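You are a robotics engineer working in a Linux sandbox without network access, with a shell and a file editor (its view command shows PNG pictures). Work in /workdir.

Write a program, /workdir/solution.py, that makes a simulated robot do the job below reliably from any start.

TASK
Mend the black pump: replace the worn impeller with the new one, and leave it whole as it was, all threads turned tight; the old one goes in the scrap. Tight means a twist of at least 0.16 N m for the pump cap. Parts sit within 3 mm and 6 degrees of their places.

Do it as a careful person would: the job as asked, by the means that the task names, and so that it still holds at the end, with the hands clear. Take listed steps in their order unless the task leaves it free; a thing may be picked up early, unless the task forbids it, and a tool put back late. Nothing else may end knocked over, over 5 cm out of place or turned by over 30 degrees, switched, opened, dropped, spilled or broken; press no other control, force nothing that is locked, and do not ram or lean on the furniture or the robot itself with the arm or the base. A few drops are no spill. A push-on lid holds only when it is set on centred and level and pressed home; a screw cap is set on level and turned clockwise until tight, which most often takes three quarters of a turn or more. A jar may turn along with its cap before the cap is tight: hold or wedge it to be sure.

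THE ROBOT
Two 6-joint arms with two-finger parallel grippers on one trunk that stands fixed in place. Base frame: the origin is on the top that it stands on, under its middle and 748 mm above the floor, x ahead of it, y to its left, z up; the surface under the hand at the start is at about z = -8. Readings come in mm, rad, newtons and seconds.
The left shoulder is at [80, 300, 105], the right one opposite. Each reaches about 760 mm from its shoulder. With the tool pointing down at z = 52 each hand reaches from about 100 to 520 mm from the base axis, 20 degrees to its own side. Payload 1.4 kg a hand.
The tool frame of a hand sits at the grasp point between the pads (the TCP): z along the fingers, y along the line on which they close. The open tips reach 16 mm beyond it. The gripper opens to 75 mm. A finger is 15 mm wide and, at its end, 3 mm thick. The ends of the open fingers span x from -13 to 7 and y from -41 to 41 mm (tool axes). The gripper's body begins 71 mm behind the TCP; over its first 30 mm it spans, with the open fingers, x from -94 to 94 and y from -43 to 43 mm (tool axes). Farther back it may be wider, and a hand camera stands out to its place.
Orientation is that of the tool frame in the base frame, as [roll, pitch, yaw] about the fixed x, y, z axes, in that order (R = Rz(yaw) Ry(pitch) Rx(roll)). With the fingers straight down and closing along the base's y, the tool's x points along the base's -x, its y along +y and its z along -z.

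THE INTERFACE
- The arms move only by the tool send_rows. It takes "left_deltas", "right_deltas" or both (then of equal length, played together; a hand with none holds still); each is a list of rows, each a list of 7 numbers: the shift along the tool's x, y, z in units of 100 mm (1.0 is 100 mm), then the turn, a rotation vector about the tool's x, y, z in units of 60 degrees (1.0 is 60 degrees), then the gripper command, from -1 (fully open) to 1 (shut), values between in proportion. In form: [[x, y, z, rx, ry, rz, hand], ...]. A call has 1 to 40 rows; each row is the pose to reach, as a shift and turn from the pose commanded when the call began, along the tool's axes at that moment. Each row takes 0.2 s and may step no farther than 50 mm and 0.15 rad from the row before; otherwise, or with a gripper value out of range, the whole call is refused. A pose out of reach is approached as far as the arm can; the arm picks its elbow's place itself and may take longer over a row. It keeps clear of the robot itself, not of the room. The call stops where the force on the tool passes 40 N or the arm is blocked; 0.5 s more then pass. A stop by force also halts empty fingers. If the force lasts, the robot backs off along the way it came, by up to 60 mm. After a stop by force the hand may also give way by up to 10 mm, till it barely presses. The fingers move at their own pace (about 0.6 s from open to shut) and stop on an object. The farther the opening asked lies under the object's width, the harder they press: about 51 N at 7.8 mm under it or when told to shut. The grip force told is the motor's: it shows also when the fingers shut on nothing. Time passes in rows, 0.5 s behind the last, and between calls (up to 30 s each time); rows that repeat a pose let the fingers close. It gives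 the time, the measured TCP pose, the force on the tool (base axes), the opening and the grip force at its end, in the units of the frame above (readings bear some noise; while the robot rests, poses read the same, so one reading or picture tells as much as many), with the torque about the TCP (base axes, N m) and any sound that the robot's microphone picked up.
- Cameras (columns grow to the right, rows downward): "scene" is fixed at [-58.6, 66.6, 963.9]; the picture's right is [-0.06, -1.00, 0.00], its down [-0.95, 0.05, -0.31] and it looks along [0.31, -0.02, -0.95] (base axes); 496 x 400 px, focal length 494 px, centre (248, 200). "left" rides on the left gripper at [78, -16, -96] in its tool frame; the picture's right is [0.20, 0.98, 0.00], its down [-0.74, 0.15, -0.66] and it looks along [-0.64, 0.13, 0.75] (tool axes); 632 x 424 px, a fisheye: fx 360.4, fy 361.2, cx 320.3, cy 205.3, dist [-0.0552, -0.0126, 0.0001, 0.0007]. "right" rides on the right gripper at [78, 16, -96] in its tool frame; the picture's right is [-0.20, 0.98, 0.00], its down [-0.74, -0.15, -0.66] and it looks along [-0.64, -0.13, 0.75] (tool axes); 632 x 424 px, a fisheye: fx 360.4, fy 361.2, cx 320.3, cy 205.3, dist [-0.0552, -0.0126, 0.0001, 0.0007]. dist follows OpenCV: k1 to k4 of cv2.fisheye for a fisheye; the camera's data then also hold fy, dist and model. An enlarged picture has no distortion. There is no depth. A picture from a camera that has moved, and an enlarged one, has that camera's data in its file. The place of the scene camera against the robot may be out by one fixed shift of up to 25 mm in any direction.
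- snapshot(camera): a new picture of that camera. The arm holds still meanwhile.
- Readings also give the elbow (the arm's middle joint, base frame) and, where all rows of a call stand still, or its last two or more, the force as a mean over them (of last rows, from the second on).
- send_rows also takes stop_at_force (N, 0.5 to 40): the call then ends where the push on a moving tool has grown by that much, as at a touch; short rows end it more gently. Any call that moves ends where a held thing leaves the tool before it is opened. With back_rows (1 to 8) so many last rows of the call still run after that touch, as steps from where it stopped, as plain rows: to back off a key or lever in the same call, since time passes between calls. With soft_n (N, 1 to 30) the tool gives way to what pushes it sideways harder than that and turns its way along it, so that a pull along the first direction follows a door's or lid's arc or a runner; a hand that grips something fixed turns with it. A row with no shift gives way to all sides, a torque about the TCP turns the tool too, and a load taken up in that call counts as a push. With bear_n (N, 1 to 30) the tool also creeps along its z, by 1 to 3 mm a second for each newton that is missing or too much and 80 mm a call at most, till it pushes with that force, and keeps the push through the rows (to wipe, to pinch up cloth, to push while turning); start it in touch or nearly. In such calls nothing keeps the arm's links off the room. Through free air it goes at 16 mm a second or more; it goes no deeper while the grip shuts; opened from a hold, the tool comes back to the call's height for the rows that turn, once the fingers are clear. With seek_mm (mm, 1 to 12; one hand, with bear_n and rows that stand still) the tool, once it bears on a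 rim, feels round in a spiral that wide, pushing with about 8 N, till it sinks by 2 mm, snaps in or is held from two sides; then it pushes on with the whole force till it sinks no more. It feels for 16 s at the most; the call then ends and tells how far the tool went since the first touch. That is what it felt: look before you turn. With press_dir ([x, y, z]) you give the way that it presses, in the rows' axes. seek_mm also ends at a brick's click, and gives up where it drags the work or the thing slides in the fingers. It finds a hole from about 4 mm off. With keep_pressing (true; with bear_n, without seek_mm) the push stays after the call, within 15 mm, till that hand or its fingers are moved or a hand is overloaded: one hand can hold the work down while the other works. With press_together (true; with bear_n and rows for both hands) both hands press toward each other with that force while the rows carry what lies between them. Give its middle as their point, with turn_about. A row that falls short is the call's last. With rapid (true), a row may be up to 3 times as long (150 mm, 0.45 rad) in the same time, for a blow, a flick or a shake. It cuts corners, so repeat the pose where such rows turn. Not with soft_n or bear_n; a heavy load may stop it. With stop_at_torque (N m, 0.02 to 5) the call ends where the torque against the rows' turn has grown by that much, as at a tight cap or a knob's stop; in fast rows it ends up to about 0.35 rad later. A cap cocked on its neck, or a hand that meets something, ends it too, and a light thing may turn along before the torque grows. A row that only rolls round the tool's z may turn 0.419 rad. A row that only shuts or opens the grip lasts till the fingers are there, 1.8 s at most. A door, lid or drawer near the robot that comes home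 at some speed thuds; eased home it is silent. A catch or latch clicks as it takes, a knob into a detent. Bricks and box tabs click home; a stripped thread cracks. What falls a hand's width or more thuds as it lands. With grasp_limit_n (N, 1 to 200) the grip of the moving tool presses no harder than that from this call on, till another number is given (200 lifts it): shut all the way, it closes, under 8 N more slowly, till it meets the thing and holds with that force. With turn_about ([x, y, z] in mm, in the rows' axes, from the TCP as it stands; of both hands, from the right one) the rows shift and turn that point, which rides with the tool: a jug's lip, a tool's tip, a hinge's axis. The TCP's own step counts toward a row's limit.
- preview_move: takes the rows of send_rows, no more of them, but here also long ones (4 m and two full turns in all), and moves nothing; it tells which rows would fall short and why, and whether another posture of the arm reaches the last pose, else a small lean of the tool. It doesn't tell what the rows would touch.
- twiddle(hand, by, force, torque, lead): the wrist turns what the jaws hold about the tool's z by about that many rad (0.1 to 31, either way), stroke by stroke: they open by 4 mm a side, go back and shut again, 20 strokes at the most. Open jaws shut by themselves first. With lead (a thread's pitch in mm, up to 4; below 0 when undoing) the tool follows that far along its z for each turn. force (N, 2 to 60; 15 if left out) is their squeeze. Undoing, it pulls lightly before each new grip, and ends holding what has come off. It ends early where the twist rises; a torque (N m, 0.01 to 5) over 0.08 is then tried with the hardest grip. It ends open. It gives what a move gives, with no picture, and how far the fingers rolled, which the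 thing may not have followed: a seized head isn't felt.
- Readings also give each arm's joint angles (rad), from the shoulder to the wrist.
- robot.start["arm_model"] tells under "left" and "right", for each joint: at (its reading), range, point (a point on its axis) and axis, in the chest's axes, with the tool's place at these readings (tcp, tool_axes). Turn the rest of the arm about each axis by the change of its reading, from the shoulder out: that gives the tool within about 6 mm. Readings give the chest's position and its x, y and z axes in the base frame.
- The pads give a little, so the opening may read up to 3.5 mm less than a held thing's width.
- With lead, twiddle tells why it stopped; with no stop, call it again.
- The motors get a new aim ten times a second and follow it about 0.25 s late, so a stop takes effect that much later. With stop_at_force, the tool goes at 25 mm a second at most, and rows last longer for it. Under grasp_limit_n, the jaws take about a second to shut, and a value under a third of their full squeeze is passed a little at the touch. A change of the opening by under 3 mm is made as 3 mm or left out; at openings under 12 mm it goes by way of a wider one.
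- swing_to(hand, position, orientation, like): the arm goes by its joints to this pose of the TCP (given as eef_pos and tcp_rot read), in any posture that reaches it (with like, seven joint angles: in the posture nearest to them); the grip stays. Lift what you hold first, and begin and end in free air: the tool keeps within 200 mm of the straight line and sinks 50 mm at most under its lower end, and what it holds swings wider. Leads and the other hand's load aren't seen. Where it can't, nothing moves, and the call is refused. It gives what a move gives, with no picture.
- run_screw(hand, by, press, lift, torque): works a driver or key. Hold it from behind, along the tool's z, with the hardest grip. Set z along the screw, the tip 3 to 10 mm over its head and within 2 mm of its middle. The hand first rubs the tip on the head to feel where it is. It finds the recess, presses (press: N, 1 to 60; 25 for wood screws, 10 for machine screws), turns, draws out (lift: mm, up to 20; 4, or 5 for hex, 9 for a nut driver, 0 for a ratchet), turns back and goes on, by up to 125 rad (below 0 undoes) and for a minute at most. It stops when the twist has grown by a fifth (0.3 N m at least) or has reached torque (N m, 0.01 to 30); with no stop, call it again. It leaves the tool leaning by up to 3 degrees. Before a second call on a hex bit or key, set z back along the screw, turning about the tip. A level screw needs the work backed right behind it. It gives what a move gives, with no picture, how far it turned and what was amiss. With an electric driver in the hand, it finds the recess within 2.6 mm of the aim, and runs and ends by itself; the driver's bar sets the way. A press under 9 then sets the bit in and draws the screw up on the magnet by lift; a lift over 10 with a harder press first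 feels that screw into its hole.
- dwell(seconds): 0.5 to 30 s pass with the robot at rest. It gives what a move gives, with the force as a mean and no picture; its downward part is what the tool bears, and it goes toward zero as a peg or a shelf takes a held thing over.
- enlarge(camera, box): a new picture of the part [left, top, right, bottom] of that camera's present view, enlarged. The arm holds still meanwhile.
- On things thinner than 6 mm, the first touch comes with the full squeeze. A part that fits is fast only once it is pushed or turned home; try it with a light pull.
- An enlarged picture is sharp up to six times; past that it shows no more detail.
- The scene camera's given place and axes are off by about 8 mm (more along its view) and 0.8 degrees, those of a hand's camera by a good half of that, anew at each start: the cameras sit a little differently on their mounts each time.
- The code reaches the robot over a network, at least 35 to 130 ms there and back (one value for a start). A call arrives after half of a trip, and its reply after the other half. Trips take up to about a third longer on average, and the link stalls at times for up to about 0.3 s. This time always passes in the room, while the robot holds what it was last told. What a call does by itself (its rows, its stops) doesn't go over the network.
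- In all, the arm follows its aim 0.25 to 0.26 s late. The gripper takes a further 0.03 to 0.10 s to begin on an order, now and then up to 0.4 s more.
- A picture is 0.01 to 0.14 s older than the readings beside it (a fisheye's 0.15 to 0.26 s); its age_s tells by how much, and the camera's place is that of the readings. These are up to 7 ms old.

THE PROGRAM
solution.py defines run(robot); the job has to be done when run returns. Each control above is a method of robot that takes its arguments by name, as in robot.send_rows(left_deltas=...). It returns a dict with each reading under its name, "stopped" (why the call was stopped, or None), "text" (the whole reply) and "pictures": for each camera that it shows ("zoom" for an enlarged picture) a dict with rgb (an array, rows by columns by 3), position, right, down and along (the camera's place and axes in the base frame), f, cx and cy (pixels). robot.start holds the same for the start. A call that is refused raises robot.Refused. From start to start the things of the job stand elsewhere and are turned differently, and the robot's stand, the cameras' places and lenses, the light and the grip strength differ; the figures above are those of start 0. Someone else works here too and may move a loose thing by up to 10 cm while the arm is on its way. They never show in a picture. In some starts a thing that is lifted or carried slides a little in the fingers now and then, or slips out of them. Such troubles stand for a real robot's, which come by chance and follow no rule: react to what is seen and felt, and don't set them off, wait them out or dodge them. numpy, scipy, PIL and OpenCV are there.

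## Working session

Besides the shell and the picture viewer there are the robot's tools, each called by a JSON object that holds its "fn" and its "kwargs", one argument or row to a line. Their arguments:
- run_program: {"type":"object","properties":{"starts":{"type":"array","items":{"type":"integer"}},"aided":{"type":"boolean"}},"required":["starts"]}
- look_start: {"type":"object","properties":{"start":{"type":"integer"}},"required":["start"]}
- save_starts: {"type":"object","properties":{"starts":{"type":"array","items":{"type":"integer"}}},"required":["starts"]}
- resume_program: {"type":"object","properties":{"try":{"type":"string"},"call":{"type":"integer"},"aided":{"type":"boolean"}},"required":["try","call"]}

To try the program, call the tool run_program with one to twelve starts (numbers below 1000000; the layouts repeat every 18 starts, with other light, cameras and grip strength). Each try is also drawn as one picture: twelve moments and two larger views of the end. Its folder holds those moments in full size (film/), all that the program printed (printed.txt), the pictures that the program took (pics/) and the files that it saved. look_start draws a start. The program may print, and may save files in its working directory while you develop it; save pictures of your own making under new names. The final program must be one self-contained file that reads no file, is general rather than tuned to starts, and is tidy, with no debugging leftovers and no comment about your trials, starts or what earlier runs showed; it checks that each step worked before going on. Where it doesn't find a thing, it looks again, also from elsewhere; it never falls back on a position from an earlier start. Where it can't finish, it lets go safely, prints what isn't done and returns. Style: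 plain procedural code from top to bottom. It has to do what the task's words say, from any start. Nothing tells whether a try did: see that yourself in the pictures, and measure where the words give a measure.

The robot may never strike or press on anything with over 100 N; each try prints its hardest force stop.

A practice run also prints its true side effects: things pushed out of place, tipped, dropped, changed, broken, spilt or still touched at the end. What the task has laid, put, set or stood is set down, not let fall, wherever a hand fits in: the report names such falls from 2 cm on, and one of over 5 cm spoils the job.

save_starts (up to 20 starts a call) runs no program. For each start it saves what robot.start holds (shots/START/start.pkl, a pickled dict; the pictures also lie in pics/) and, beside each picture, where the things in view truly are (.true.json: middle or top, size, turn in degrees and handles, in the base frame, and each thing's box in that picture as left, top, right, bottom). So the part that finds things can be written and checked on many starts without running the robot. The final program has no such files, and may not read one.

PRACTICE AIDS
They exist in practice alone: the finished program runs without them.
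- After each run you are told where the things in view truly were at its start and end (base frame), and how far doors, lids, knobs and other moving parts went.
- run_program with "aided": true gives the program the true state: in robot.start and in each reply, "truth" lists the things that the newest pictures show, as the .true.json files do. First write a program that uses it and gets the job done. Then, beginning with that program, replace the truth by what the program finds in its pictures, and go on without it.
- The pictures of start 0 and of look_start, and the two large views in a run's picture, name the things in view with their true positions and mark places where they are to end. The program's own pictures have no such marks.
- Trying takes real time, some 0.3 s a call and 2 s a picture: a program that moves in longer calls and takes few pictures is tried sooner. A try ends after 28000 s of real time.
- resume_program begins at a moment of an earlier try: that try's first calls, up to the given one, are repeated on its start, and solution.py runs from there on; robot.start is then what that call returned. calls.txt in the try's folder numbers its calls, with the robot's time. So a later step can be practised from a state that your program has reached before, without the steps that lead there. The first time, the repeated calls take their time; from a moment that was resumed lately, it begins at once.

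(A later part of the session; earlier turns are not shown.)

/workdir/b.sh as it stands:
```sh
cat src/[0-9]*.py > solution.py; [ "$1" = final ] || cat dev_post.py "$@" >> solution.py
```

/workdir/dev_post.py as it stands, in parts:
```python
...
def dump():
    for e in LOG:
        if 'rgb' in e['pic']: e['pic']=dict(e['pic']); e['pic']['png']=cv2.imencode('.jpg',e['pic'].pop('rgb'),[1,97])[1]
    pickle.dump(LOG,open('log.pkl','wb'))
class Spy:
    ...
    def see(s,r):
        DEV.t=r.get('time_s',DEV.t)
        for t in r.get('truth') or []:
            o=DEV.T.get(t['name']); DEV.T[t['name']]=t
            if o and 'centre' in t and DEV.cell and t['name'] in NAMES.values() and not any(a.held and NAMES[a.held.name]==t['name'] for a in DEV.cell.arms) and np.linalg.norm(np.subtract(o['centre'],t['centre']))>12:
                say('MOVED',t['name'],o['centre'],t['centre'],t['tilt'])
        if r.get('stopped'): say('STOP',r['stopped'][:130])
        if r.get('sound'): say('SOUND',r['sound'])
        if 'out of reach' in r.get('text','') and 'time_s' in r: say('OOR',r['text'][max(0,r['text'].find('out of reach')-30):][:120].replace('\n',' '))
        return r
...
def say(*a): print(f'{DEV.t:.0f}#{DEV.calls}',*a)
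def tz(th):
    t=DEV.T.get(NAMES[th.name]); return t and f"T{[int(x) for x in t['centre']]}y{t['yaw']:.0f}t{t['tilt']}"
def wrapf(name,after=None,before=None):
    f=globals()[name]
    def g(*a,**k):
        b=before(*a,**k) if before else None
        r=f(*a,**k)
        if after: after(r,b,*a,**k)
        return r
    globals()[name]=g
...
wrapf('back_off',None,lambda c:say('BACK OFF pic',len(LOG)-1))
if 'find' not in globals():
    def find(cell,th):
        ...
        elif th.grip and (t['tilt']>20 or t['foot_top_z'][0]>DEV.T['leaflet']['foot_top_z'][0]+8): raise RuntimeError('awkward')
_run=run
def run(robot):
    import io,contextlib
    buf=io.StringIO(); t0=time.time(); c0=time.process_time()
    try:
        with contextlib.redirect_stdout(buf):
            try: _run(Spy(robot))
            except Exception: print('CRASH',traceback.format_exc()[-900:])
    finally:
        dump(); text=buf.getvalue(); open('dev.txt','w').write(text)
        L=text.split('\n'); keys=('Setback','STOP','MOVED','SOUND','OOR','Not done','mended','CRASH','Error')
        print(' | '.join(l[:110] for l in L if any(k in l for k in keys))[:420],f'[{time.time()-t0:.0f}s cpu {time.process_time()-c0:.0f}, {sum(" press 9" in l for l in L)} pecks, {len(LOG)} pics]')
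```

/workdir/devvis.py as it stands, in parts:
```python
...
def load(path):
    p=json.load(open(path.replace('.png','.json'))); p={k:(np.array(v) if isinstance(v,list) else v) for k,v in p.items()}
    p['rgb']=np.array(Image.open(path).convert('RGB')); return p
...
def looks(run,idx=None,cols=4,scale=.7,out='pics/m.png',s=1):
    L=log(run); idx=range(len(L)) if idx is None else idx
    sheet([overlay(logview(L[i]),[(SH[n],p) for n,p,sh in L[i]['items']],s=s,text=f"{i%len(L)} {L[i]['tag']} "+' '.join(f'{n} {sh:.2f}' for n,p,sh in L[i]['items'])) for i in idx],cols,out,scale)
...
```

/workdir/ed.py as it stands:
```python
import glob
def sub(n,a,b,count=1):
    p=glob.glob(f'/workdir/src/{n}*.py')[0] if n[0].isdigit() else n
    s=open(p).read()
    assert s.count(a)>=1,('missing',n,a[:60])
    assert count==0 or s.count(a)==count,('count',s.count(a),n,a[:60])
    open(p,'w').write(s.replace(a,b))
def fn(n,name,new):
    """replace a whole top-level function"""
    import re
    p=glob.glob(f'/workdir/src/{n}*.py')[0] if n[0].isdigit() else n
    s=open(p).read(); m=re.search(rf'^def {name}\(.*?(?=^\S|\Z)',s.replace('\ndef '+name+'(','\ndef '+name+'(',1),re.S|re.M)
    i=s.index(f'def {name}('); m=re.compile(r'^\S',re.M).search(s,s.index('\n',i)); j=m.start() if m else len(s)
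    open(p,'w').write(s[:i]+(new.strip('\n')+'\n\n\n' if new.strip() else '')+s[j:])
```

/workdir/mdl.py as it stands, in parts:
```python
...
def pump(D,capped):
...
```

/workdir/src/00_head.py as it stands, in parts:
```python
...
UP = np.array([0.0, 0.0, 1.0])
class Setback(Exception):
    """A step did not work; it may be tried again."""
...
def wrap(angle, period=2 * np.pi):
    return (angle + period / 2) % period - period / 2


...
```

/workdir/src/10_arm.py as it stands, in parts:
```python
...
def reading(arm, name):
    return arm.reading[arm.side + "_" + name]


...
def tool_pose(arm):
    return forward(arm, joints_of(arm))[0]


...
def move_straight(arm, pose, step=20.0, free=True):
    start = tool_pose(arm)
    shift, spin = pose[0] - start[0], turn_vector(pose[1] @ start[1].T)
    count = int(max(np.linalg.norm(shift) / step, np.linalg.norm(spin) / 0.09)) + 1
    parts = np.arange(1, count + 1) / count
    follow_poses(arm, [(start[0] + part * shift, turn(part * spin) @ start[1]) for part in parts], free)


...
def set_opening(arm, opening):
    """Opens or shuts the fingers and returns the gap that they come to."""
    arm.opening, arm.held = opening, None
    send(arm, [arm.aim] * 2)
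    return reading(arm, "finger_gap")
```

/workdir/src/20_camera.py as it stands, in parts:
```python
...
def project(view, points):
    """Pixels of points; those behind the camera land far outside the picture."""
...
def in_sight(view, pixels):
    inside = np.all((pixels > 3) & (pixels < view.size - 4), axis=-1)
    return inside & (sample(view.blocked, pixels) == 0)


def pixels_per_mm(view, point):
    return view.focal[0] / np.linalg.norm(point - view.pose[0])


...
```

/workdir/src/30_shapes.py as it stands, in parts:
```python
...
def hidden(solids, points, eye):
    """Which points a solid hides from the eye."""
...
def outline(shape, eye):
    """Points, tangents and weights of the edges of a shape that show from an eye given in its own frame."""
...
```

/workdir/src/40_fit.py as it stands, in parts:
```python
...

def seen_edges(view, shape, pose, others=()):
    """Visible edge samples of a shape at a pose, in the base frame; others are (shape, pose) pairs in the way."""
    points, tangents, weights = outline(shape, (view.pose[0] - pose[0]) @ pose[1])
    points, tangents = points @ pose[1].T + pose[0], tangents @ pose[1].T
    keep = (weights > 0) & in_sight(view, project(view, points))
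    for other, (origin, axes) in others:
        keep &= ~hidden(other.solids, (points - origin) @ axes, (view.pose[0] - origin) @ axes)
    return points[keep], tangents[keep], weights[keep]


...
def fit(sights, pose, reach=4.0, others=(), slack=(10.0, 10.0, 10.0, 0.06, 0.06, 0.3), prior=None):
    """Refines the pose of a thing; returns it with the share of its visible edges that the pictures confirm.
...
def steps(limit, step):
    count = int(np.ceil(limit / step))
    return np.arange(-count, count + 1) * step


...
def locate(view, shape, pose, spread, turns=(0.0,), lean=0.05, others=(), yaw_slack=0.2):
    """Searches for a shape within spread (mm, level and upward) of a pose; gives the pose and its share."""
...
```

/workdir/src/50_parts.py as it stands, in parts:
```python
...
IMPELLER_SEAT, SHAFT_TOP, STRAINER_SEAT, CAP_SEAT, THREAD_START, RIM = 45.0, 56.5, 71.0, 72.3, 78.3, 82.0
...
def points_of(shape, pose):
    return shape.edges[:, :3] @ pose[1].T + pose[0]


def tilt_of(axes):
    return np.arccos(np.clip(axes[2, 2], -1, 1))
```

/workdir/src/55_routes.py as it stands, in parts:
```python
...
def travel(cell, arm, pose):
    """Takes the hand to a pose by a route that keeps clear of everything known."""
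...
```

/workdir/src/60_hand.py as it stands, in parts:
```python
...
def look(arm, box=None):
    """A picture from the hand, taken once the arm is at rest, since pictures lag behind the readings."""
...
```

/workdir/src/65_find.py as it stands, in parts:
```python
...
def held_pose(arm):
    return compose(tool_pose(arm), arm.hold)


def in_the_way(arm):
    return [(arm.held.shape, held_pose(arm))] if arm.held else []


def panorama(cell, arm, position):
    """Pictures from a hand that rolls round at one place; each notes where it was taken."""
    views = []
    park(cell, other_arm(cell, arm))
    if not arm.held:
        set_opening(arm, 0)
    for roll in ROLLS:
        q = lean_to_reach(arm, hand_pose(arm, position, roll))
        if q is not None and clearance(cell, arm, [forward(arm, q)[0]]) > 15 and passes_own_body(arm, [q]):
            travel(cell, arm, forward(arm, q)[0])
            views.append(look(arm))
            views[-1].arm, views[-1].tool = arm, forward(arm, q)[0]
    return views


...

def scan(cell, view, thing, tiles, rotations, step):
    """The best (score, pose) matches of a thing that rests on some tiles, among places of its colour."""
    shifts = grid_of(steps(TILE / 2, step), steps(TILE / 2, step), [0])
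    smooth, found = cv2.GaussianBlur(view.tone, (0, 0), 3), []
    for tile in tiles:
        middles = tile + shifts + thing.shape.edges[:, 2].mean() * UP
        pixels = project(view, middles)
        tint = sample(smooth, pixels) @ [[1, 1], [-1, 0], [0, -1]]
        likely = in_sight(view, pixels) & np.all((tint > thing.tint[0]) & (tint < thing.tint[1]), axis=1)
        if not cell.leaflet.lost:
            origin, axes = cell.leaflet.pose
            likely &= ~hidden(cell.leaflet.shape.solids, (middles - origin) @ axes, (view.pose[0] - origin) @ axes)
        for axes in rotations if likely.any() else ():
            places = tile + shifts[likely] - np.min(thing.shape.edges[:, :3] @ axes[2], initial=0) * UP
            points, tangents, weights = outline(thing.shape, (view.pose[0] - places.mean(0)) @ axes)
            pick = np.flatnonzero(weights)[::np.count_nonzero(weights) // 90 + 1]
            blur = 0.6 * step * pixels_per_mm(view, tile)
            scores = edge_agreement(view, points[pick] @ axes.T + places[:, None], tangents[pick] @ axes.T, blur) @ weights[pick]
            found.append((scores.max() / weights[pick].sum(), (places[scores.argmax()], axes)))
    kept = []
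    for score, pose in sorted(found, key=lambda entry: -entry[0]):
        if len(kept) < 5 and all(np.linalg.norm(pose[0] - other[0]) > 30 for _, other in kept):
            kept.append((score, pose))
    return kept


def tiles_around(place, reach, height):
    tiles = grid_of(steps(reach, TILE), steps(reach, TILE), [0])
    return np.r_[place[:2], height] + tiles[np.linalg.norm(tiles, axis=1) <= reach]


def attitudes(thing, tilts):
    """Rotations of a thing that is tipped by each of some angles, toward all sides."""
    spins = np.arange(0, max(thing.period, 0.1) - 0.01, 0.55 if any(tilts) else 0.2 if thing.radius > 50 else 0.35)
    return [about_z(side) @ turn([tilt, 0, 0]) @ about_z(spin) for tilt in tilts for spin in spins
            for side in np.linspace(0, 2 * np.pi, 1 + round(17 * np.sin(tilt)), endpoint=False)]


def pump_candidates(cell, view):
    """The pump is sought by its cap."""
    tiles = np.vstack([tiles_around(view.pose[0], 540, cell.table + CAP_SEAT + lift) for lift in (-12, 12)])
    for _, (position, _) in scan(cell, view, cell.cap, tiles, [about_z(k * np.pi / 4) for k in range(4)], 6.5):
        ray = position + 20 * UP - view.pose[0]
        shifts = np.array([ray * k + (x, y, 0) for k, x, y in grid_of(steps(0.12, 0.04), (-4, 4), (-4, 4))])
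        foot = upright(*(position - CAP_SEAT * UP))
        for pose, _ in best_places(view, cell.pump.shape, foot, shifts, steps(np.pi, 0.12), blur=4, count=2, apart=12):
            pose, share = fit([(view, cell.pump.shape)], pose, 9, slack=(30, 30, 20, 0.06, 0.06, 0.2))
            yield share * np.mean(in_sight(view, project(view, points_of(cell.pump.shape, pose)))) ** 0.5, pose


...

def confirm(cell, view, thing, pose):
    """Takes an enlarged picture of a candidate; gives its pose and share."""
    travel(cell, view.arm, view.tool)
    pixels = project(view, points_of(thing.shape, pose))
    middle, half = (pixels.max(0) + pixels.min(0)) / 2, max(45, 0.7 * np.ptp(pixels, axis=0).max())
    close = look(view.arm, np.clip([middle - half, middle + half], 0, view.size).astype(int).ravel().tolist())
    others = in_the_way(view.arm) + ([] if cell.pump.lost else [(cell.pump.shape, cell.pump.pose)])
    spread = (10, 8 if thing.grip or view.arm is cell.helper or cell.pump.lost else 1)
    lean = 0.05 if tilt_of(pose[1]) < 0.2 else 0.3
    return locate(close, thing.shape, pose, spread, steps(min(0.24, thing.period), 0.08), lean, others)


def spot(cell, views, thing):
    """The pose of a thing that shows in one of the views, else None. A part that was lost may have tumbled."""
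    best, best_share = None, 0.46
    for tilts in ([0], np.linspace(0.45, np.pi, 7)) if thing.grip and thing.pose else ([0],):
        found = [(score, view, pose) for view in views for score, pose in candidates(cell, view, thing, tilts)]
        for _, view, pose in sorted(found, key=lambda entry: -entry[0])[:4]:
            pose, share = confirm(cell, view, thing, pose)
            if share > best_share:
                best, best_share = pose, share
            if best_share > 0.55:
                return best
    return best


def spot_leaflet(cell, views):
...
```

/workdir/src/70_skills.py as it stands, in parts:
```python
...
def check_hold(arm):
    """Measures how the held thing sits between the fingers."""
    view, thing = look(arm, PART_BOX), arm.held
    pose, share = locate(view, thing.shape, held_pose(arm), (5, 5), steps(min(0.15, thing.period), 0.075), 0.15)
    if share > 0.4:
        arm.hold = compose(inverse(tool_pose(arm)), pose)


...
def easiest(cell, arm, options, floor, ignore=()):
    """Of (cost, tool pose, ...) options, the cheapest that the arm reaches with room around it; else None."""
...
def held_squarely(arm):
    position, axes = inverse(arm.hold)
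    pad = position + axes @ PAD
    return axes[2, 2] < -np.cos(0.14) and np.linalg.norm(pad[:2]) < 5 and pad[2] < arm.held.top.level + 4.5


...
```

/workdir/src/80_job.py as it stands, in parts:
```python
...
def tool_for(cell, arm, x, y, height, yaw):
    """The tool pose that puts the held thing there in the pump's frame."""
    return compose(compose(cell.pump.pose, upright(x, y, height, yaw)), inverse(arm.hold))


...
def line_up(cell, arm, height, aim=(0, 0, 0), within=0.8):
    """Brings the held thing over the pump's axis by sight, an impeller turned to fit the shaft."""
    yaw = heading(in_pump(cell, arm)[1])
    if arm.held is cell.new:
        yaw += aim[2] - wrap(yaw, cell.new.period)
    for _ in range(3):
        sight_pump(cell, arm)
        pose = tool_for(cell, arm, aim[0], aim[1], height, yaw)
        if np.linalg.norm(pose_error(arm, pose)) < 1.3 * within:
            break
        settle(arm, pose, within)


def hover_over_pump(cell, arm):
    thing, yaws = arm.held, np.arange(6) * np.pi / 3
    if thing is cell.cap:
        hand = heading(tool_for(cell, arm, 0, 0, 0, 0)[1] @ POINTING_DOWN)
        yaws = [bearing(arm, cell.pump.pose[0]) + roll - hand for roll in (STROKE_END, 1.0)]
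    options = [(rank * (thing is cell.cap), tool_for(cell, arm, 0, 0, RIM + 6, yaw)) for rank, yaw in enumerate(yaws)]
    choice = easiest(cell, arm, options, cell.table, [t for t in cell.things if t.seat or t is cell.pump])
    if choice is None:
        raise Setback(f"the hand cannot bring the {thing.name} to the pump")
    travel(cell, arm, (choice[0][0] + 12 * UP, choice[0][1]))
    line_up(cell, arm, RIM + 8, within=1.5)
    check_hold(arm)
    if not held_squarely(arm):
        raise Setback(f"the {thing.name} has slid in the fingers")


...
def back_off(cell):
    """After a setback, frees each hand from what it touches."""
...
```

{"fn": "run_program", "kwargs": {
  "starts": [54,55,58,59,61,62,63,65,66,67,68,71],
  "aided": true
}}

```text
start 54: the program ran to its end; ended at 774 s after 681 calls; force stops 0; side effects: none; picture: runs/045_start54/film.png
truly, at the start (base frame, mm): new impeller middle [253.0, -163.0, 4.0], turned 133.0 degrees; pump cap middle [287.0, 86.0, 86.0], turned -56.0 degrees; scrap tray top [191.0, 251.0, -4.0], turned -117.0 degrees; scrap middle [191.0, 251.0, 5.0], turned -117.0 degrees; leaflet middle [571.0, 74.0, 125.0], turned -102.0 degrees
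truly, at the end (base frame, mm): pump cap middle [287.0, 86.0, 86.0], turned 47.0 degrees; worn impeller middle [189.0, 257.0, 8.0], turned -44.0 degrees; scrap tray top [191.0, 251.0, -4.0], turned -117.0 degrees; scrap middle [191.0, 251.0, 5.0], turned -117.0 degrees; leaflet middle [571.0, 74.0, 125.0], turned -102.0 degrees
398#305 MOVED new impeller [253.0, -163.0, 4.0] [270.0, -115.0, 4.0] 0 | The pump is mended. [919s cpu 62, 3 pecks, 75 pics]

start 55: the program ran to its end; ended at 759 s after 700 calls; force stops 0; side effects: none; picture: runs/045_start55/film.png
truly, at the start (base frame, mm): new impeller middle [366.0, -184.0, 11.0], turned -179.0 degrees; pump cap middle [285.0, 82.0, 94.0], turned 67.0 degrees; scrap tray top [316.0, 327.0, 3.0], turned -80.0 degrees; scrap middle [316.0, 327.0, 12.0], turned -80.0 degrees; leaflet middle [543.0, 134.0, 132.0], turned -88.0 degrees
truly, at the end (base frame, mm): pump cap middle [285.0, 82.0, 93.0], turned 47.0 degrees; worn impeller middle [318.0, 328.0, 15.0], turned -44.0 degrees; scrap tray top [316.0, 327.0, 3.0], turned -80.0 degrees; scrap middle [316.0, 327.0, 12.0], turned -80.0 degrees; leaflet middle [543.0, 134.0, 132.0], turned -88.0 degrees
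The pump is mended. [886s cpu 59, 3 pecks, 75 pics]

start 58: the program ran to its end; ended at 781 s after 716 calls; force stops 0; side effects: none; picture: runs/045_start58/film.png
truly, at the start (base frame, mm): new impeller middle [236.0, -372.0, 3.0], turned -105.0 degrees; pump cap middle [343.0, -224.0, 85.0], turned 94.0 degrees; scrap tray top [266.0, 51.0, -5.0], turned -69.0 degrees; scrap middle [266.0, 51.0, 3.0], turned -69.0 degrees; leaflet middle [613.0, -97.0, 123.0], turned -53.0 degrees
truly, at the end (base frame, mm): pump cap middle [343.0, -224.0, 84.0], turned 106.0 degrees; worn impeller middle [266.0, 52.0, 7.0], turned 1.0 degrees; scrap tray top [266.0, 51.0, -5.0], turned -69.0 degrees; scrap middle [266.0, 51.0, 3.0], turned -69.0 degrees; enamel mug middle [48.0, 680.0, 31.0], turned -10.0 degrees; leaflet middle [613.0, -97.0, 123.0], turned -53.0 degrees
The pump is mended. [934s cpu 76, 4 pecks, 86 pics]

start 59: the program ran to its end; ended at 833 s after 744 calls; force stops 0; side effects: none; picture: runs/045_start59/film.png
truly, at the start (base frame, mm): new impeller middle [494.0, -201.0, 5.0], turned -81.0 degrees; pump cap middle [351.0, -176.0, 86.0], turned -46.0 degrees; scrap tray top [125.0, -84.0, -3.0], turned -29.0 degrees; leaflet middle [579.0, -8.0, 125.0], turned -50.0 degrees; scrap middle [125.0, -84.0, 5.0], turned -29.0 degrees
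truly, at the end (base frame, mm): pump cap middle [351.0, -176.0, 86.0], turned 115.0 degrees; worn impeller middle [123.0, -85.0, 9.0], turned 1.0 degrees; scrap tray top [125.0, -83.0, -3.0], turned -29.0 degrees; scrap middle [125.0, -83.0, 5.0], turned -29.0 degrees
292#222 STOP stopped in row 11 (right hand): the held thing left the tool; the commanded pose is now the measu | Setback: the cap has left the fingers | The pump is mended. [996s cpu 74, 4 pecks, 88 pics]

start 61: the program ran to its end; ended at 784 s after 708 calls; force stops 0; side effects: none; picture: runs/045_start61/film.png
truly, at the start (base frame, mm): new impeller middle [447.0, -431.0, 3.0], turned -68.0 degrees; pump cap middle [311.0, -203.0, 84.0], turned -46.0 degrees; scrap tray top [196.0, -61.0, -5.0], turned -65.0 degrees; leaflet middle [554.0, -131.0, 123.0], turned -54.0 degrees; scrap middle [196.0, -61.0, 3.0], turned -65.0 degrees
truly, at the end (base frame, mm): pump cap middle [311.0, -203.0, 84.0], turned 112.0 degrees; worn impeller middle [195.0, -61.0, 7.0], turned 0.0 degrees; scrap tray top [196.0, -61.0, -5.0], turned -65.0 degrees; scrap middle [196.0, -61.0, 3.0], turned -65.0 degrees; leaflet middle [554.0, -131.0, 123.0], turned -54.0 degrees
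The pump is mended. [969s cpu 60, 3 pecks, 77 pics]

start 62: the program ran to its end; ended at 677 s after 635 calls; force stops 0; side effects: none; picture: runs/045_start62/film.png
truly, at the start (base frame, mm): new impeller middle [242.0, -56.0, 8.0], turned 75.0 degrees; pump cap middle [281.0, 121.0, 89.0], turned -130.0 degrees; scrap tray top [441.0, 334.0, 0.0], turned -156.0 degrees; scrap middle [441.0, 334.0, 8.0], turned -156.0 degrees; leaflet middle [529.0, -59.0, 128.0], turned -120.0 degrees
truly, at the end (base frame, mm): pump cap middle [281.0, 121.0, 89.0], turned -127.0 degrees; worn impeller middle [448.0, 339.0, 12.0], turned -87.0 degrees; scrap tray top [441.0, 334.0, 0.0], turned -156.0 degrees; scrap middle [441.0, 334.0, 8.0], turned -156.0 degrees; leaflet middle [529.0, -59.0, 128.0], turned -120.0 degrees
The pump is mended. [845s cpu 61, 3 pecks, 70 pics]

start 63: the program ran to its end; ended at 765 s after 725 calls; force stops 0; side effects: none; picture: runs/045_start63/film.png
truly, at the start (base frame, mm): new impeller middle [188.0, -35.0, 6.0], turned 128.0 degrees; pump cap middle [338.0, 151.0, 88.0], turned -60.0 degrees; scrap tray top [447.0, 389.0, -2.0], turned -108.0 degrees; scrap middle [447.0, 389.0, 7.0], turned -108.0 degrees; leaflet middle [510.0, 4.0, 127.0], turned -129.0 degrees
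truly, at the end (base frame, mm): new impeller middle [338.0, 151.0, 51.0], turned 166.0 degrees; coin strainer middle [339.0, 151.0, 75.0], turned -134.0 degrees; pump cap middle [338.0, 151.0, 88.0], turned -118.0 degrees; worn impeller middle [448.0, 387.0, 10.0], turned -98.0 degrees; scrap tray top [447.0, 389.0, -2.0], turned -108.0 degrees; scrap middle [447.0, 389.0, 7.0], turned -108.0 degrees; leaflet middle [510.0, 4.0, 127.0], turned -129.0 degrees
355#296 MOVED new impeller [188.0, -35.0, 6.0] [129.0, -38.0, 6.0] 0 | Setback: the new impeller is not where it was | The pump is mended. [915s cpu 64, 5 pecks, 85 pics]

start 65: the program ran to its end; ended at 794 s after 793 calls; force stops 0; side effects: none; picture: runs/045_start65/film.png
truly, at the start (base frame, mm): new impeller middle [340.0, -76.0, 4.0], turned 152.0 degrees; pump cap middle [313.0, 73.0, 87.0], turned 123.0 degrees; scrap tray top [205.0, 211.0, -4.0], turned -101.0 degrees; scrap middle [205.0, 211.0, 5.0], turned -101.0 degrees; leaflet middle [590.0, -62.0, 125.0], turned -114.0 degrees
truly, at the end (base frame, mm): new impeller middle [313.0, 73.0, 49.0], turned 83.0 degrees; coin strainer middle [312.0, 73.0, 73.0], turned -99.0 degrees; pump cap middle [313.0, 73.0, 86.0], turned 48.0 degrees; worn impeller middle [204.0, 212.0, 8.0], turned -88.0 degrees; scrap tray top [205.0, 211.0, -4.0], turned -101.0 degrees; scrap middle [205.0, 211.0, 5.0], turned -101.0 degrees; leaflet middle [590.0, -62.0, 125.0], turned -114.0 degrees
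319#283 STOP stopped in row 2 (left hand): the held thing left the tool; the commanded pose is now the measure | Setback: the strainer has left the fingers | The pump is mended. [939s cpu 66, 3 pecks, 94 pics]

start 66: the program ran to its end; ended at 853 s after 788 calls; force stops 0; side effects: none; picture: runs/045_start66/film.png
truly, at the start (base frame, mm): new impeller middle [593.0, -420.0, 10.0], turned 141.0 degrees; pump cap middle [374.0, -180.0, 92.0], turned 52.0 degrees; scrap tray top [108.0, -85.0, 2.0], turned -50.0 degrees; leaflet middle [579.0, -33.0, 130.0], turned -32.0 degrees; scrap middle [108.0, -85.0, 10.0], turned -50.0 degrees
truly, at the end (base frame, mm): pump cap middle [374.0, -180.0, 91.0], turned 113.0 degrees; worn impeller middle [107.0, -87.0, 14.0], turned 0.0 degrees; scrap tray top [108.0, -85.0, 2.0], turned -50.0 degrees; scrap middle [108.0, -85.0, 10.0], turned -50.0 degrees; leaflet middle [579.0, -33.0, 130.0], turned -32.0 degrees
Setback: the cap has slid in the fingers | The pump is mended. [1029s cpu 66, 3 pecks, 84 pics]

start 67: the program ran to its end; ended at 770 s after 715 calls; force stops 0; side effects: none; picture: runs/045_start67/film.png
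truly, at the start (base frame, mm): new impeller middle [225.0, -121.0, 3.0], turned 110.0 degrees; pump cap middle [298.0, 73.0, 86.0], turned 128.0 degrees; scrap tray top [263.0, 357.0, -5.0], turned -77.0 degrees; leaflet middle [516.0, 184.0, 124.0], turned -105.0 degrees; scrap middle [263.0, 357.0, 4.0], turned -77.0 degrees
truly, at the end (base frame, mm): pump cap middle [298.0, 73.0, 85.0], turned 48.0 degrees; worn impeller middle [266.0, 358.0, 7.0], turned -30.0 degrees; scrap tray top [263.0, 357.0, -5.0], turned -77.0 degrees; scrap middle [263.0, 357.0, 4.0], turned -77.0 degrees; leaflet middle [516.0, 184.0, 124.0], turned -105.0 degrees
The pump is mended. [902s cpu 59, 3 pecks, 80 pics]

start 68: the program ran to its end; ended at 802 s after 752 calls; force stops 0; side effects: none; picture: runs/045_start68/film.png
truly, at the start (base frame, mm): new impeller middle [388.0, -382.0, 4.0], turned 137.0 degrees; pump cap middle [292.0, -264.0, 86.0], turned -51.0 degrees; scrap tray top [154.0, -161.0, -4.0], turned -49.0 degrees; leaflet middle [488.0, -126.0, 125.0], turned -64.0 degrees; scrap middle [154.0, -161.0, 5.0], turned -49.0 degrees
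truly, at the end (base frame, mm): pump cap middle [292.0, -264.0, 86.0], turned 101.0 degrees; worn impeller middle [158.0, -158.0, 8.0], turned 1.0 degrees; scrap tray top [154.0, -161.0, -4.0], turned -49.0 degrees; scrap middle [154.0, -161.0, 5.0], turned -49.0 degrees; leaflet middle [488.0, -126.0, 125.0], turned -64.0 degrees
The pump is mended. [1003s cpu 75, 6 pecks, 92 pics]

start 71: the program ran to its end; ended at 1084 s after 844 calls; force stops 0; side effects: none; picture: runs/045_start71/film.png
truly, at the start (base frame, mm): new impeller middle [405.0, -123.0, 2.0], turned -130.0 degrees; pump cap middle [353.0, -236.0, 85.0], turned 93.0 degrees; scrap tray top [147.0, -111.0, -6.0], turned -21.0 degrees; leaflet middle [559.0, -36.0, 123.0], turned -39.0 degrees; scrap middle [147.0, -111.0, 3.0], turned -21.0 degrees
truly, at the end (base frame, mm): new impeller middle [456.0, -206.0, 2.0], turned -133.0 degrees; coin strainer middle [296.0, -61.0, 0.0], turned -13.0 degrees; pump cap middle [392.0, -402.0, 12.0], turned -14.0 degrees; worn impeller middle [148.0, -109.0, 6.0], turned 16.0 degrees; scrap tray top [147.0, -111.0, -6.0], turned -21.0 degrees; scrap middle [147.0, -111.0, 3.0], turned -21.0 degrees; leaflet middle [559.0, -36.0, 123.0], turned -39.0 degrees
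407#332 MOVED new impeller [409.0, -130.0, 2.0] [456.0, -206.0, 2.0] 0 | Setback: the new impeller is not where it was | Setback: the fingers have missed the new impeller | Setback: the fingers have missed the new impeller | Setback: the fingers have missed the new impeller | Setback: the fingers have missed the new impeller | Setback: the fingers have missed the new impeller | Setback: the fingers have missed the ne [1420s cpu 500, 0 pecks, 134 pics]
```

```bash
cd /workdir && grep -A32 -m1 MOVED runs/045_start71/dev.txt | cut -c1-160; tail -3 runs/045_start71/dev.txt
```

```text
407#332 MOVED new impeller [409.0, -130.0, 2.0] [456.0, -206.0, 2.0] 0
Setback: the new impeller is not where it was
408#334 BACK OFF pic 49
435#373 panorama right [ 333.9 -161.6  157.6] 7 to pic 56
444#378  confirm new  [ 324.7 -232.1   85.8] 0.34 pic 57
448#382  confirm new  [ 320.4 -229.3   93.1] 0.34 pic 58
451#386  confirm new  [ 325.7 -233.5   82.3] 0.28 pic 59
454#390  confirm new  [ 318.5 -258.7   52.4] 0.25 pic 60
487#394  confirm new  [ 319.6 -225.8  109.4] 0.63 pic 61
487#394 found new impeller [ 319.6 -225.8  109.4] y95t166 T[456, -206, 2]y-133t0
487#395 take right new impeller T[456, -206, 2]y-133t0
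502#412  at [-0.9  0.4  7.4
Setback: the fingers have missed the new impeller
505#415 BACK OFF pic 63
534#455 panorama right [ 262.7 -243.6  157.6] 7 to pic 70
538#459  confirm new  [ 323.  -254.6   85.3] 0.31 pic 71
542#463  confirm new  [ 316.8 -254.8   91.8] 0.36 pic 72
545#467  confirm new  [ 335.2 -236.2   53.4] 0.2 pic 73
553#472  confirm new  [ 315.5 -236.2   92. ] 0.35 pic 74
592#477  confirm new  [ 318.  -262.1  110.2] 0.65 pic 75
592#477 found new impeller [ 318.  -262.1  110.2] y145t158 T[456, -206, 2]y-133t0
592#478 take right new impeller T[456, -206, 2]y-133t0
609#494  at [-0.4  0.   8.2
Setback: the fingers have missed the new impeller
613#497 BACK OFF pic 77
639#536 panorama right [ 258.5 -268.9  157.6] 7 to pic 84
644#540  confirm new  [ 321.5 -258.7   89.8] 0.38 pic 85
654#545  confirm new  [ 316.8 -238.2   91.1] 0.35 pic 86
658#549  confirm new  [ 315.8 -242.5   87.2] 0.33 pic 87
667#554  confirm new  [ 333.3 -233.3   55.9] 0.22 pic 88
708#560  confirm new  [ 316.  -233.   109.4] 0.63 pic 89
708#560 found new impeller [ 316.  -233.   109.4] y70t154 T[456, -206, 2]y-133t0
708#561 take right new impeller T[456, -206, 2]y-133t0
1077#839  at [-1.1  0.1  7.9
Setback: the fingers have missed the new impeller
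Not done: fit the new impeller; put the strainer back; screw the cap on tight; draw the hands clear
```

```bash
cd /workdir && cat > /tmp/a.py <<'E'
exec(open('devvis.py').read())
looks('045_start71',[49,50,52,53,55,56,61,62],cols=4,scale=.56)
E
python3 /tmp/a.py
```

```text
(no output)
```

View /workdir/pics/m.png

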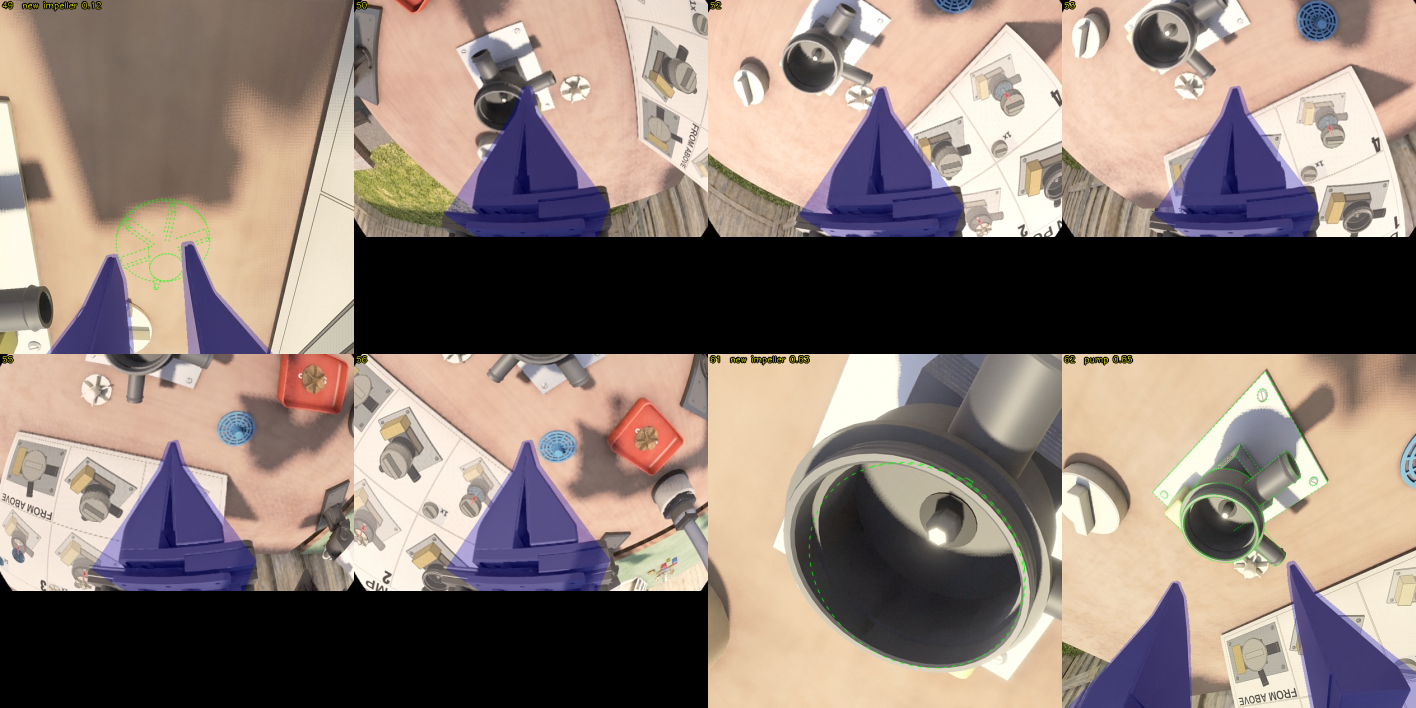

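```bash
cd /workdir && python3 - <<'E'
exec(open('/workdir/ed.py').read())
sub('65','''def panorama(''','''def look_past_known(cell, arm, box=None):
    """A picture with the outlines of known things blanked out, so that they are not taken for something else."""
    view = look(arm, box)
    view.others = in_the_way(arm) + [(t.shape, t.pose) for t in (cell.pump, cell.leaflet) if not t.lost]
    known = [seen_edges(view, t.shape, t.pose, view.others)[0] for t in cell.things if not t.lost and t is not arm.held]
    points = np.vstack(known)
    for point, pixel in zip(points, np.round(project(view, points)).astype(int).tolist()):
        cv2.circle(view.blocked, pixel, round(2 * pixels_per_mm(view, point)), 255, -1)
    return view


def panorama(''')
sub('65','views.append(look(arm))','views.append(look_past_known(cell, arm))')
sub('65','''        if not cell.leaflet.lost:
            origin, axes = cell.leaflet.pose
            likely &= ~hidden(cell.leaflet.shape.solids, (middles - origin) @ axes, (view.pose[0] - origin) @ axes)
''','''        likely &= ~behind(view, middles, view.others)
''')
sub('65','def scan(cell, view, thing,','def scan(view, thing,'); sub('65','scan(cell, view,','scan(view,',2)
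sub('65','''    kept = []
    for score, pose in sorted(found, key=lambda entry: -entry[0]):
        if len(kept) < 5 and all(np.linalg.norm(pose[0] - other[0]) > 30 for _, other in kept):
            kept.append((score, pose))
    return kept
''','''    return foremost(found, 5, 1)


def foremost(found, count, per_place):
    """The best of some (score, pose, ...) entries, with only so many of them at one place."""
    kept = []
    for entry in sorted(found, key=lambda entry: -entry[0]):
        if len(kept) < count and sum(np.linalg.norm(entry[1][0] - other[1][0]) < 30 for other in kept) < per_place:
            kept.append(entry)
    return kept
''')
sub('40','''def seen_edges(''','''def behind(view, points, others):
    """Which points are hidden from the camera by some (shape, pose) pairs."""
    result = np.zeros(len(points), bool)
    for shape, (origin, axes) in others:
        result |= hidden(shape.solids, (points - origin) @ axes, (view.pose[0] - origin) @ axes)
    return result


def seen_edges(''')
sub('40','''    keep = (weights > 0) & in_sight(view, project(view, points))
    for other, (origin, axes) in others:
        keep &= ~hidden(other.solids, (points - origin) @ axes, (view.pose[0] - origin) @ axes)
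''','''    keep = (weights > 0) & in_sight(view, project(view, points)) & ~behind(view, points, others)
''')
fn('65','candidates','''
def candidates(cell, view, thing, tiles, tilts):
    if thing is cell.pump:
        return pump_candidates(cell, view, tiles)
    return scan(view, thing, tiles, attitudes(thing, tilts), 1.6 + 0.1 * thing.radius)


def whereabouts(cell, thing, lookout):
    """Tiles and tilts to search, the likeliest first. A part that was lost may lie on the pump or have tumbled."""
    yield tiles_around(lookout, 600, cell.table), [0]
    if thing.grip and thing.pose:
        offset = thing.pose[0] - cell.pump.pose[0]
        if np.linalg.norm(offset[:2]) < 150 and offset[2] > 40:
            yield cell.pump.pose[0] + np.outer([IMPELLER_SEAT, SHAFT_TOP, STRAINER_SEAT, RIM], UP), [0, 0.3, 0.6, 0.9]
        yield tiles_around(thing.pose[0], 260, cell.table), np.linspace(0.45, np.pi, 7)
''')
sub('65','def pump_candidates(cell, view):','def pump_candidates(cell, view, tiles):')
sub('65','tiles = np.vstack([tiles_around(view.pose[0], 540, cell.table + CAP_SEAT + lift) for lift in (-12, 12)])','tiles = np.vstack([tiles + (CAP_SEAT + lift) * UP for lift in (-12, 12)])')
fn('65','confirm','''
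def confirm(cell, view, thing, pose):
    """Takes an enlarged picture of a candidate; gives its pose and its share, marked down if little of it shows."""
    travel(cell, view.arm, view.tool)
    pixels = project(view, points_of(thing.shape, pose))
    middle, half = (pixels.max(0) + pixels.min(0)) / 2, max(45, 0.7 * np.ptp(pixels, axis=0).max())
    close = look_past_known(cell, view.arm, np.clip([middle - half, middle + half], 0, view.size).astype(int).ravel().tolist())
    spread = (10, 1 if thing is cell.tray and view.arm is cell.worker else 8)
    lean = 0.05 if tilt_of(pose[1]) < 0.2 else 0.3
    pose, share = locate(close, thing.shape, pose, spread, steps(min(0.24, thing.period), 0.08), lean, close.others)
    whole = outline(thing.shape, (close.pose[0] - pose[0]) @ pose[1])[2].sum()
    return pose, share * min(1, 2 * seen_edges(close, thing.shape, pose, close.others)[2].sum() / whole)
''')
fn('65','spot','''
def spot(cell, views, thing):
    """The pose of a thing that shows in one of the views, else None."""
    best, best_share = None, 0.46
    for tiles, tilts in whereabouts(cell, thing, views[0].tool[0]):
        found = [(*match, view) for view in views for match in candidates(cell, view, thing, tiles, tilts)]
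        for _, pose, view in foremost(found, 4, 2):
            pose, share = confirm(cell, view, thing, pose)
            if share > best_share:
                best, best_share = pose, share
            if best_share > 0.55:
                return best
    return best
''')
fn('80','hover_over_pump','''
def hover_over_pump(cell, arm):
    """Brings the held thing over the pump, turned as it belongs there."""
    thing = arm.held
    yaws = np.arange(0, 6, thing.period or np.pi / 2)
    options = [(0.5 * bool(yaw), tool_for(cell, arm, 0, 0, RIM + 6, yaw)) for yaw in yaws]
    choice = easiest(cell, arm, options, cell.table, [t for t in cell.things if t.seat or t is cell.pump])
    if choice is None:
        raise Setback(f"the hand cannot bring the {thing.name} to the pump")
    travel(cell, arm, (choice[0][0] + 12 * UP, choice[0][1]))
    check_hold(arm)
    if not held_squarely(arm):
        raise Setback(f"the {thing.name} has slid in the fingers")
    line_up(cell, arm, RIM + 8, within=1.5)
''')
sub('80','''    if arm.held is cell.new:
        yaw += aim[2] - wrap(yaw, cell.new.period)
''','''    if arm.held.period:
        yaw += aim[2] - wrap(yaw, arm.held.period)
''')
sub('80',", an impeller turned to fit the shaft."," and turns it to fit.")
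d='/workdir/dev_post.py'
s=open(d).read(); i=s.index("if 'find' not in globals():"); j=s.index("_run=run")
s=s[:i]+'''def checkpoint(cell,name):
    r=cell.robot; R=[a.reading for a in cell.arms]; cell.robot=None
    for a in cell.arms: a.robot=None; a.reading={k:v for k,v in a.reading.items() if k!='pictures'}
    pickle.dump(cell,open(f'cell_{DEV.calls}.pkl','wb')); cell.robot=r
    for a,x in zip(cell.arms,R): a.robot=r; a.reading=x
wrapf('lift_clear',lambda r,b,cell,arm:checkpoint(cell,''))
def resume(run,call,skip,scenario=None,stop=99):
    global make_cell,persist
    def make_cell(robot):
        c=pickle.load(open(f'/workdir/runs/{run}/cell_{call}.pkl','rb')); c.robot=robot; DEV.cell=c; DEV.calls=call
        for a in c.arms: a.robot=robot
        for t,f in zip(c.things,FRESH(robot).things):
            if t is not c.pump and t is not c.stand: u=t.grip is t.under; t.shape,t.top,t.under,t.tint=f.shape,f.top,f.under,f.tint; t.grip=t.under if u else t.top
        if scenario: scenario(c)
        return c
    p=persist; n=[0]
    def persist(c,*a):
        n[0]+=1
        return True if n[0]<=skip or n[0]>stop else p(c,*a)
FRESH=make_cell
def drop(cell,x,y):
    arm=cell.worker; th=arm.held; p,R=tool_pose(arm); d=cell.pump.pose[0]+cell.pump.pose[1]@[x,y,0]-held_pose(arm)[0]; d[2]=0
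    move_straight(arm,(p+d,R),5); th.pose=held_pose(arm); set_opening(arm,45); th.lost=True; cell.robot.dwell(seconds=2); cell.robot.snapshot(camera=arm.side); say('DROP',th.name,x,y,tz(th)); back_off(cell)
'''+s[j:]
s=s.replace("'MOVED','SOUND'","'MOVED','DROP'").replace("say('STOP',r['stopped'][:130])","say('STOP',r['stopped'].split('): ')[-1][:60].split(';')[0])")
open(d,'w').write(s)
E
sh b.sh; python3 -c "import solution"
```

```text
(no output)
```

{"fn": "run_program", "kwargs": {
  "starts": [71,64],
  "aided": true
}}

```text
start 71: the program ran to its end; ended at 707 s after 642 calls; force stops 0; side effects: none; picture: runs/046_start71/film.png
truly, at the start (base frame, mm): new impeller middle [405.0, -123.0, 2.0], turned -130.0 degrees; pump cap middle [353.0, -236.0, 85.0], turned 93.0 degrees; scrap tray top [147.0, -111.0, -6.0], turned -21.0 degrees; leaflet middle [559.0, -36.0, 123.0], turned -39.0 degrees; scrap middle [147.0, -111.0, 3.0], turned -21.0 degrees
truly, at the end (base frame, mm): pump cap middle [353.0, -236.0, 84.0], turned -73.0 degrees; worn impeller middle [147.0, -107.0, 6.0], turned 16.0 degrees; scrap tray top [147.0, -111.0, -6.0], turned -21.0 degrees; scrap middle [147.0, -111.0, 3.0], turned -21.0 degrees; leaflet middle [559.0, -36.0, 123.0], turned -39.0 degrees
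The pump is mended. [705s cpu 60, 3 pecks, 73 pics]

start 64: the program ran to its end; ended at 728 s after 643 calls; force stops 0; side effects: none; picture: runs/046_start64/film.png
truly, at the start (base frame, mm): new impeller middle [226.0, -76.0, 11.0], turned 131.0 degrees; pump cap middle [282.0, 118.0, 93.0], turned 8.0 degrees; scrap tray top [439.0, 244.0, 3.0], turned -161.0 degrees; scrap middle [439.0, 244.0, 11.0], turned -161.0 degrees; leaflet middle [513.0, -60.0, 131.0], turned -148.0 degrees
truly, at the end (base frame, mm): pump cap middle [282.0, 118.0, 92.0], turned -137.0 degrees; worn impeller middle [438.0, 244.0, 15.0], turned -100.0 degrees; scrap tray top [439.0, 244.0, 3.0], turned -161.0 degrees; scrap middle [439.0, 244.0, 11.0], turned -161.0 degrees; leaflet middle [513.0, -60.0, 131.0], turned -148.0 degrees
The pump is mended. [712s cpu 58, 3 pecks, 74 pics]
```

```bash
cd /workdir && grep -h "confirm\|found\|hold\|tight" runs/046_start71/dev.txt | cut -c1-120; ls runs/046*/
```

```text
66#58  confirm pump [ 357.6 -229.3  -12.4] 0.59 pic 11
66#58 found pump [ 357.6 -229.3  -12.4] y-43t1 T[353, -236, 85]y93t0
110#109 found leaflet [542.5 -48.7  -4.5] y-40t1 T[559, -36, 123]y-39t0
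118#113  confirm scra [ 132.3 -115.6   -3.3] 0.72 pic 22
118#113 found scrap tray [ 132.3 -115.6   -3.3] y158t4 T[147, -111, 3]y-21t0
129#118  confirm new  [ 389.5 -134.2   -5.2] 0.7 pic 23
129#118 found new impeller [ 389.5 -134.2   -5.2] y48t1 T[405, -123, 2]y-130t0
238#185 hold cap [ 1.7 -0.1 -0.4][ 0.1  0.1 -0.5] T[354, -236, 124]y108t0
276#217 hold stra [ 0.5  0.7 -1. ][-0.3  0.2  0. ] T[354, -236, 102]y-44t0
311#249 hold worn [-0.4 -0.1 -0.9][-0.1  0.3  0.1] T[355, -236, 106]y-44t0
361#294 hold new  [0.1 0.5 1.2][-0.2 -0.1 -0.2] T[405, -124, 31]y-131t0
371#300 hold new  [-0.3  0.1 -0.3][ 0.2 -0.1 -0. ] T[353, -237, 105]y135t1
436#363 hold stra [-0.   0.1  0.9][-0.  -0.1 -0. ] T[298, -58, 31]y-13t1
441#368 hold stra [-0.2 -0.  -0.1][0.1 0.1 0. ] T[353, -237, 101]y-45t0
486#416 hold cap [-0.7  0.  -1. ][-0.   0.1 -0.2] T[393, -403, 40]y-13t0
493#422 hold cap [-0.1  0.  -0. ][0.1 0.1 0.1] T[351, -233, 114]y-44t1
696#634  tight 0.73 T[353, -236, 84]y-73t0
runs/046_start64/:
calls.txt
cell_194.pkl
cell_229.pkl
cell_260.pkl
cell_301.pkl
cell_363.pkl
cell_415.pkl
dev.txt
film
film.png
log.pkl
pics
printed.txt
solution.py

runs/046_start71/:
calls.txt
cell_185.pkl
cell_217.pkl
cell_249.pkl
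cell_294.pkl
cell_363.pkl
cell_416.pkl
dev.txt
film
film.png
log.pkl
pics
printed.txt
solution.py
```

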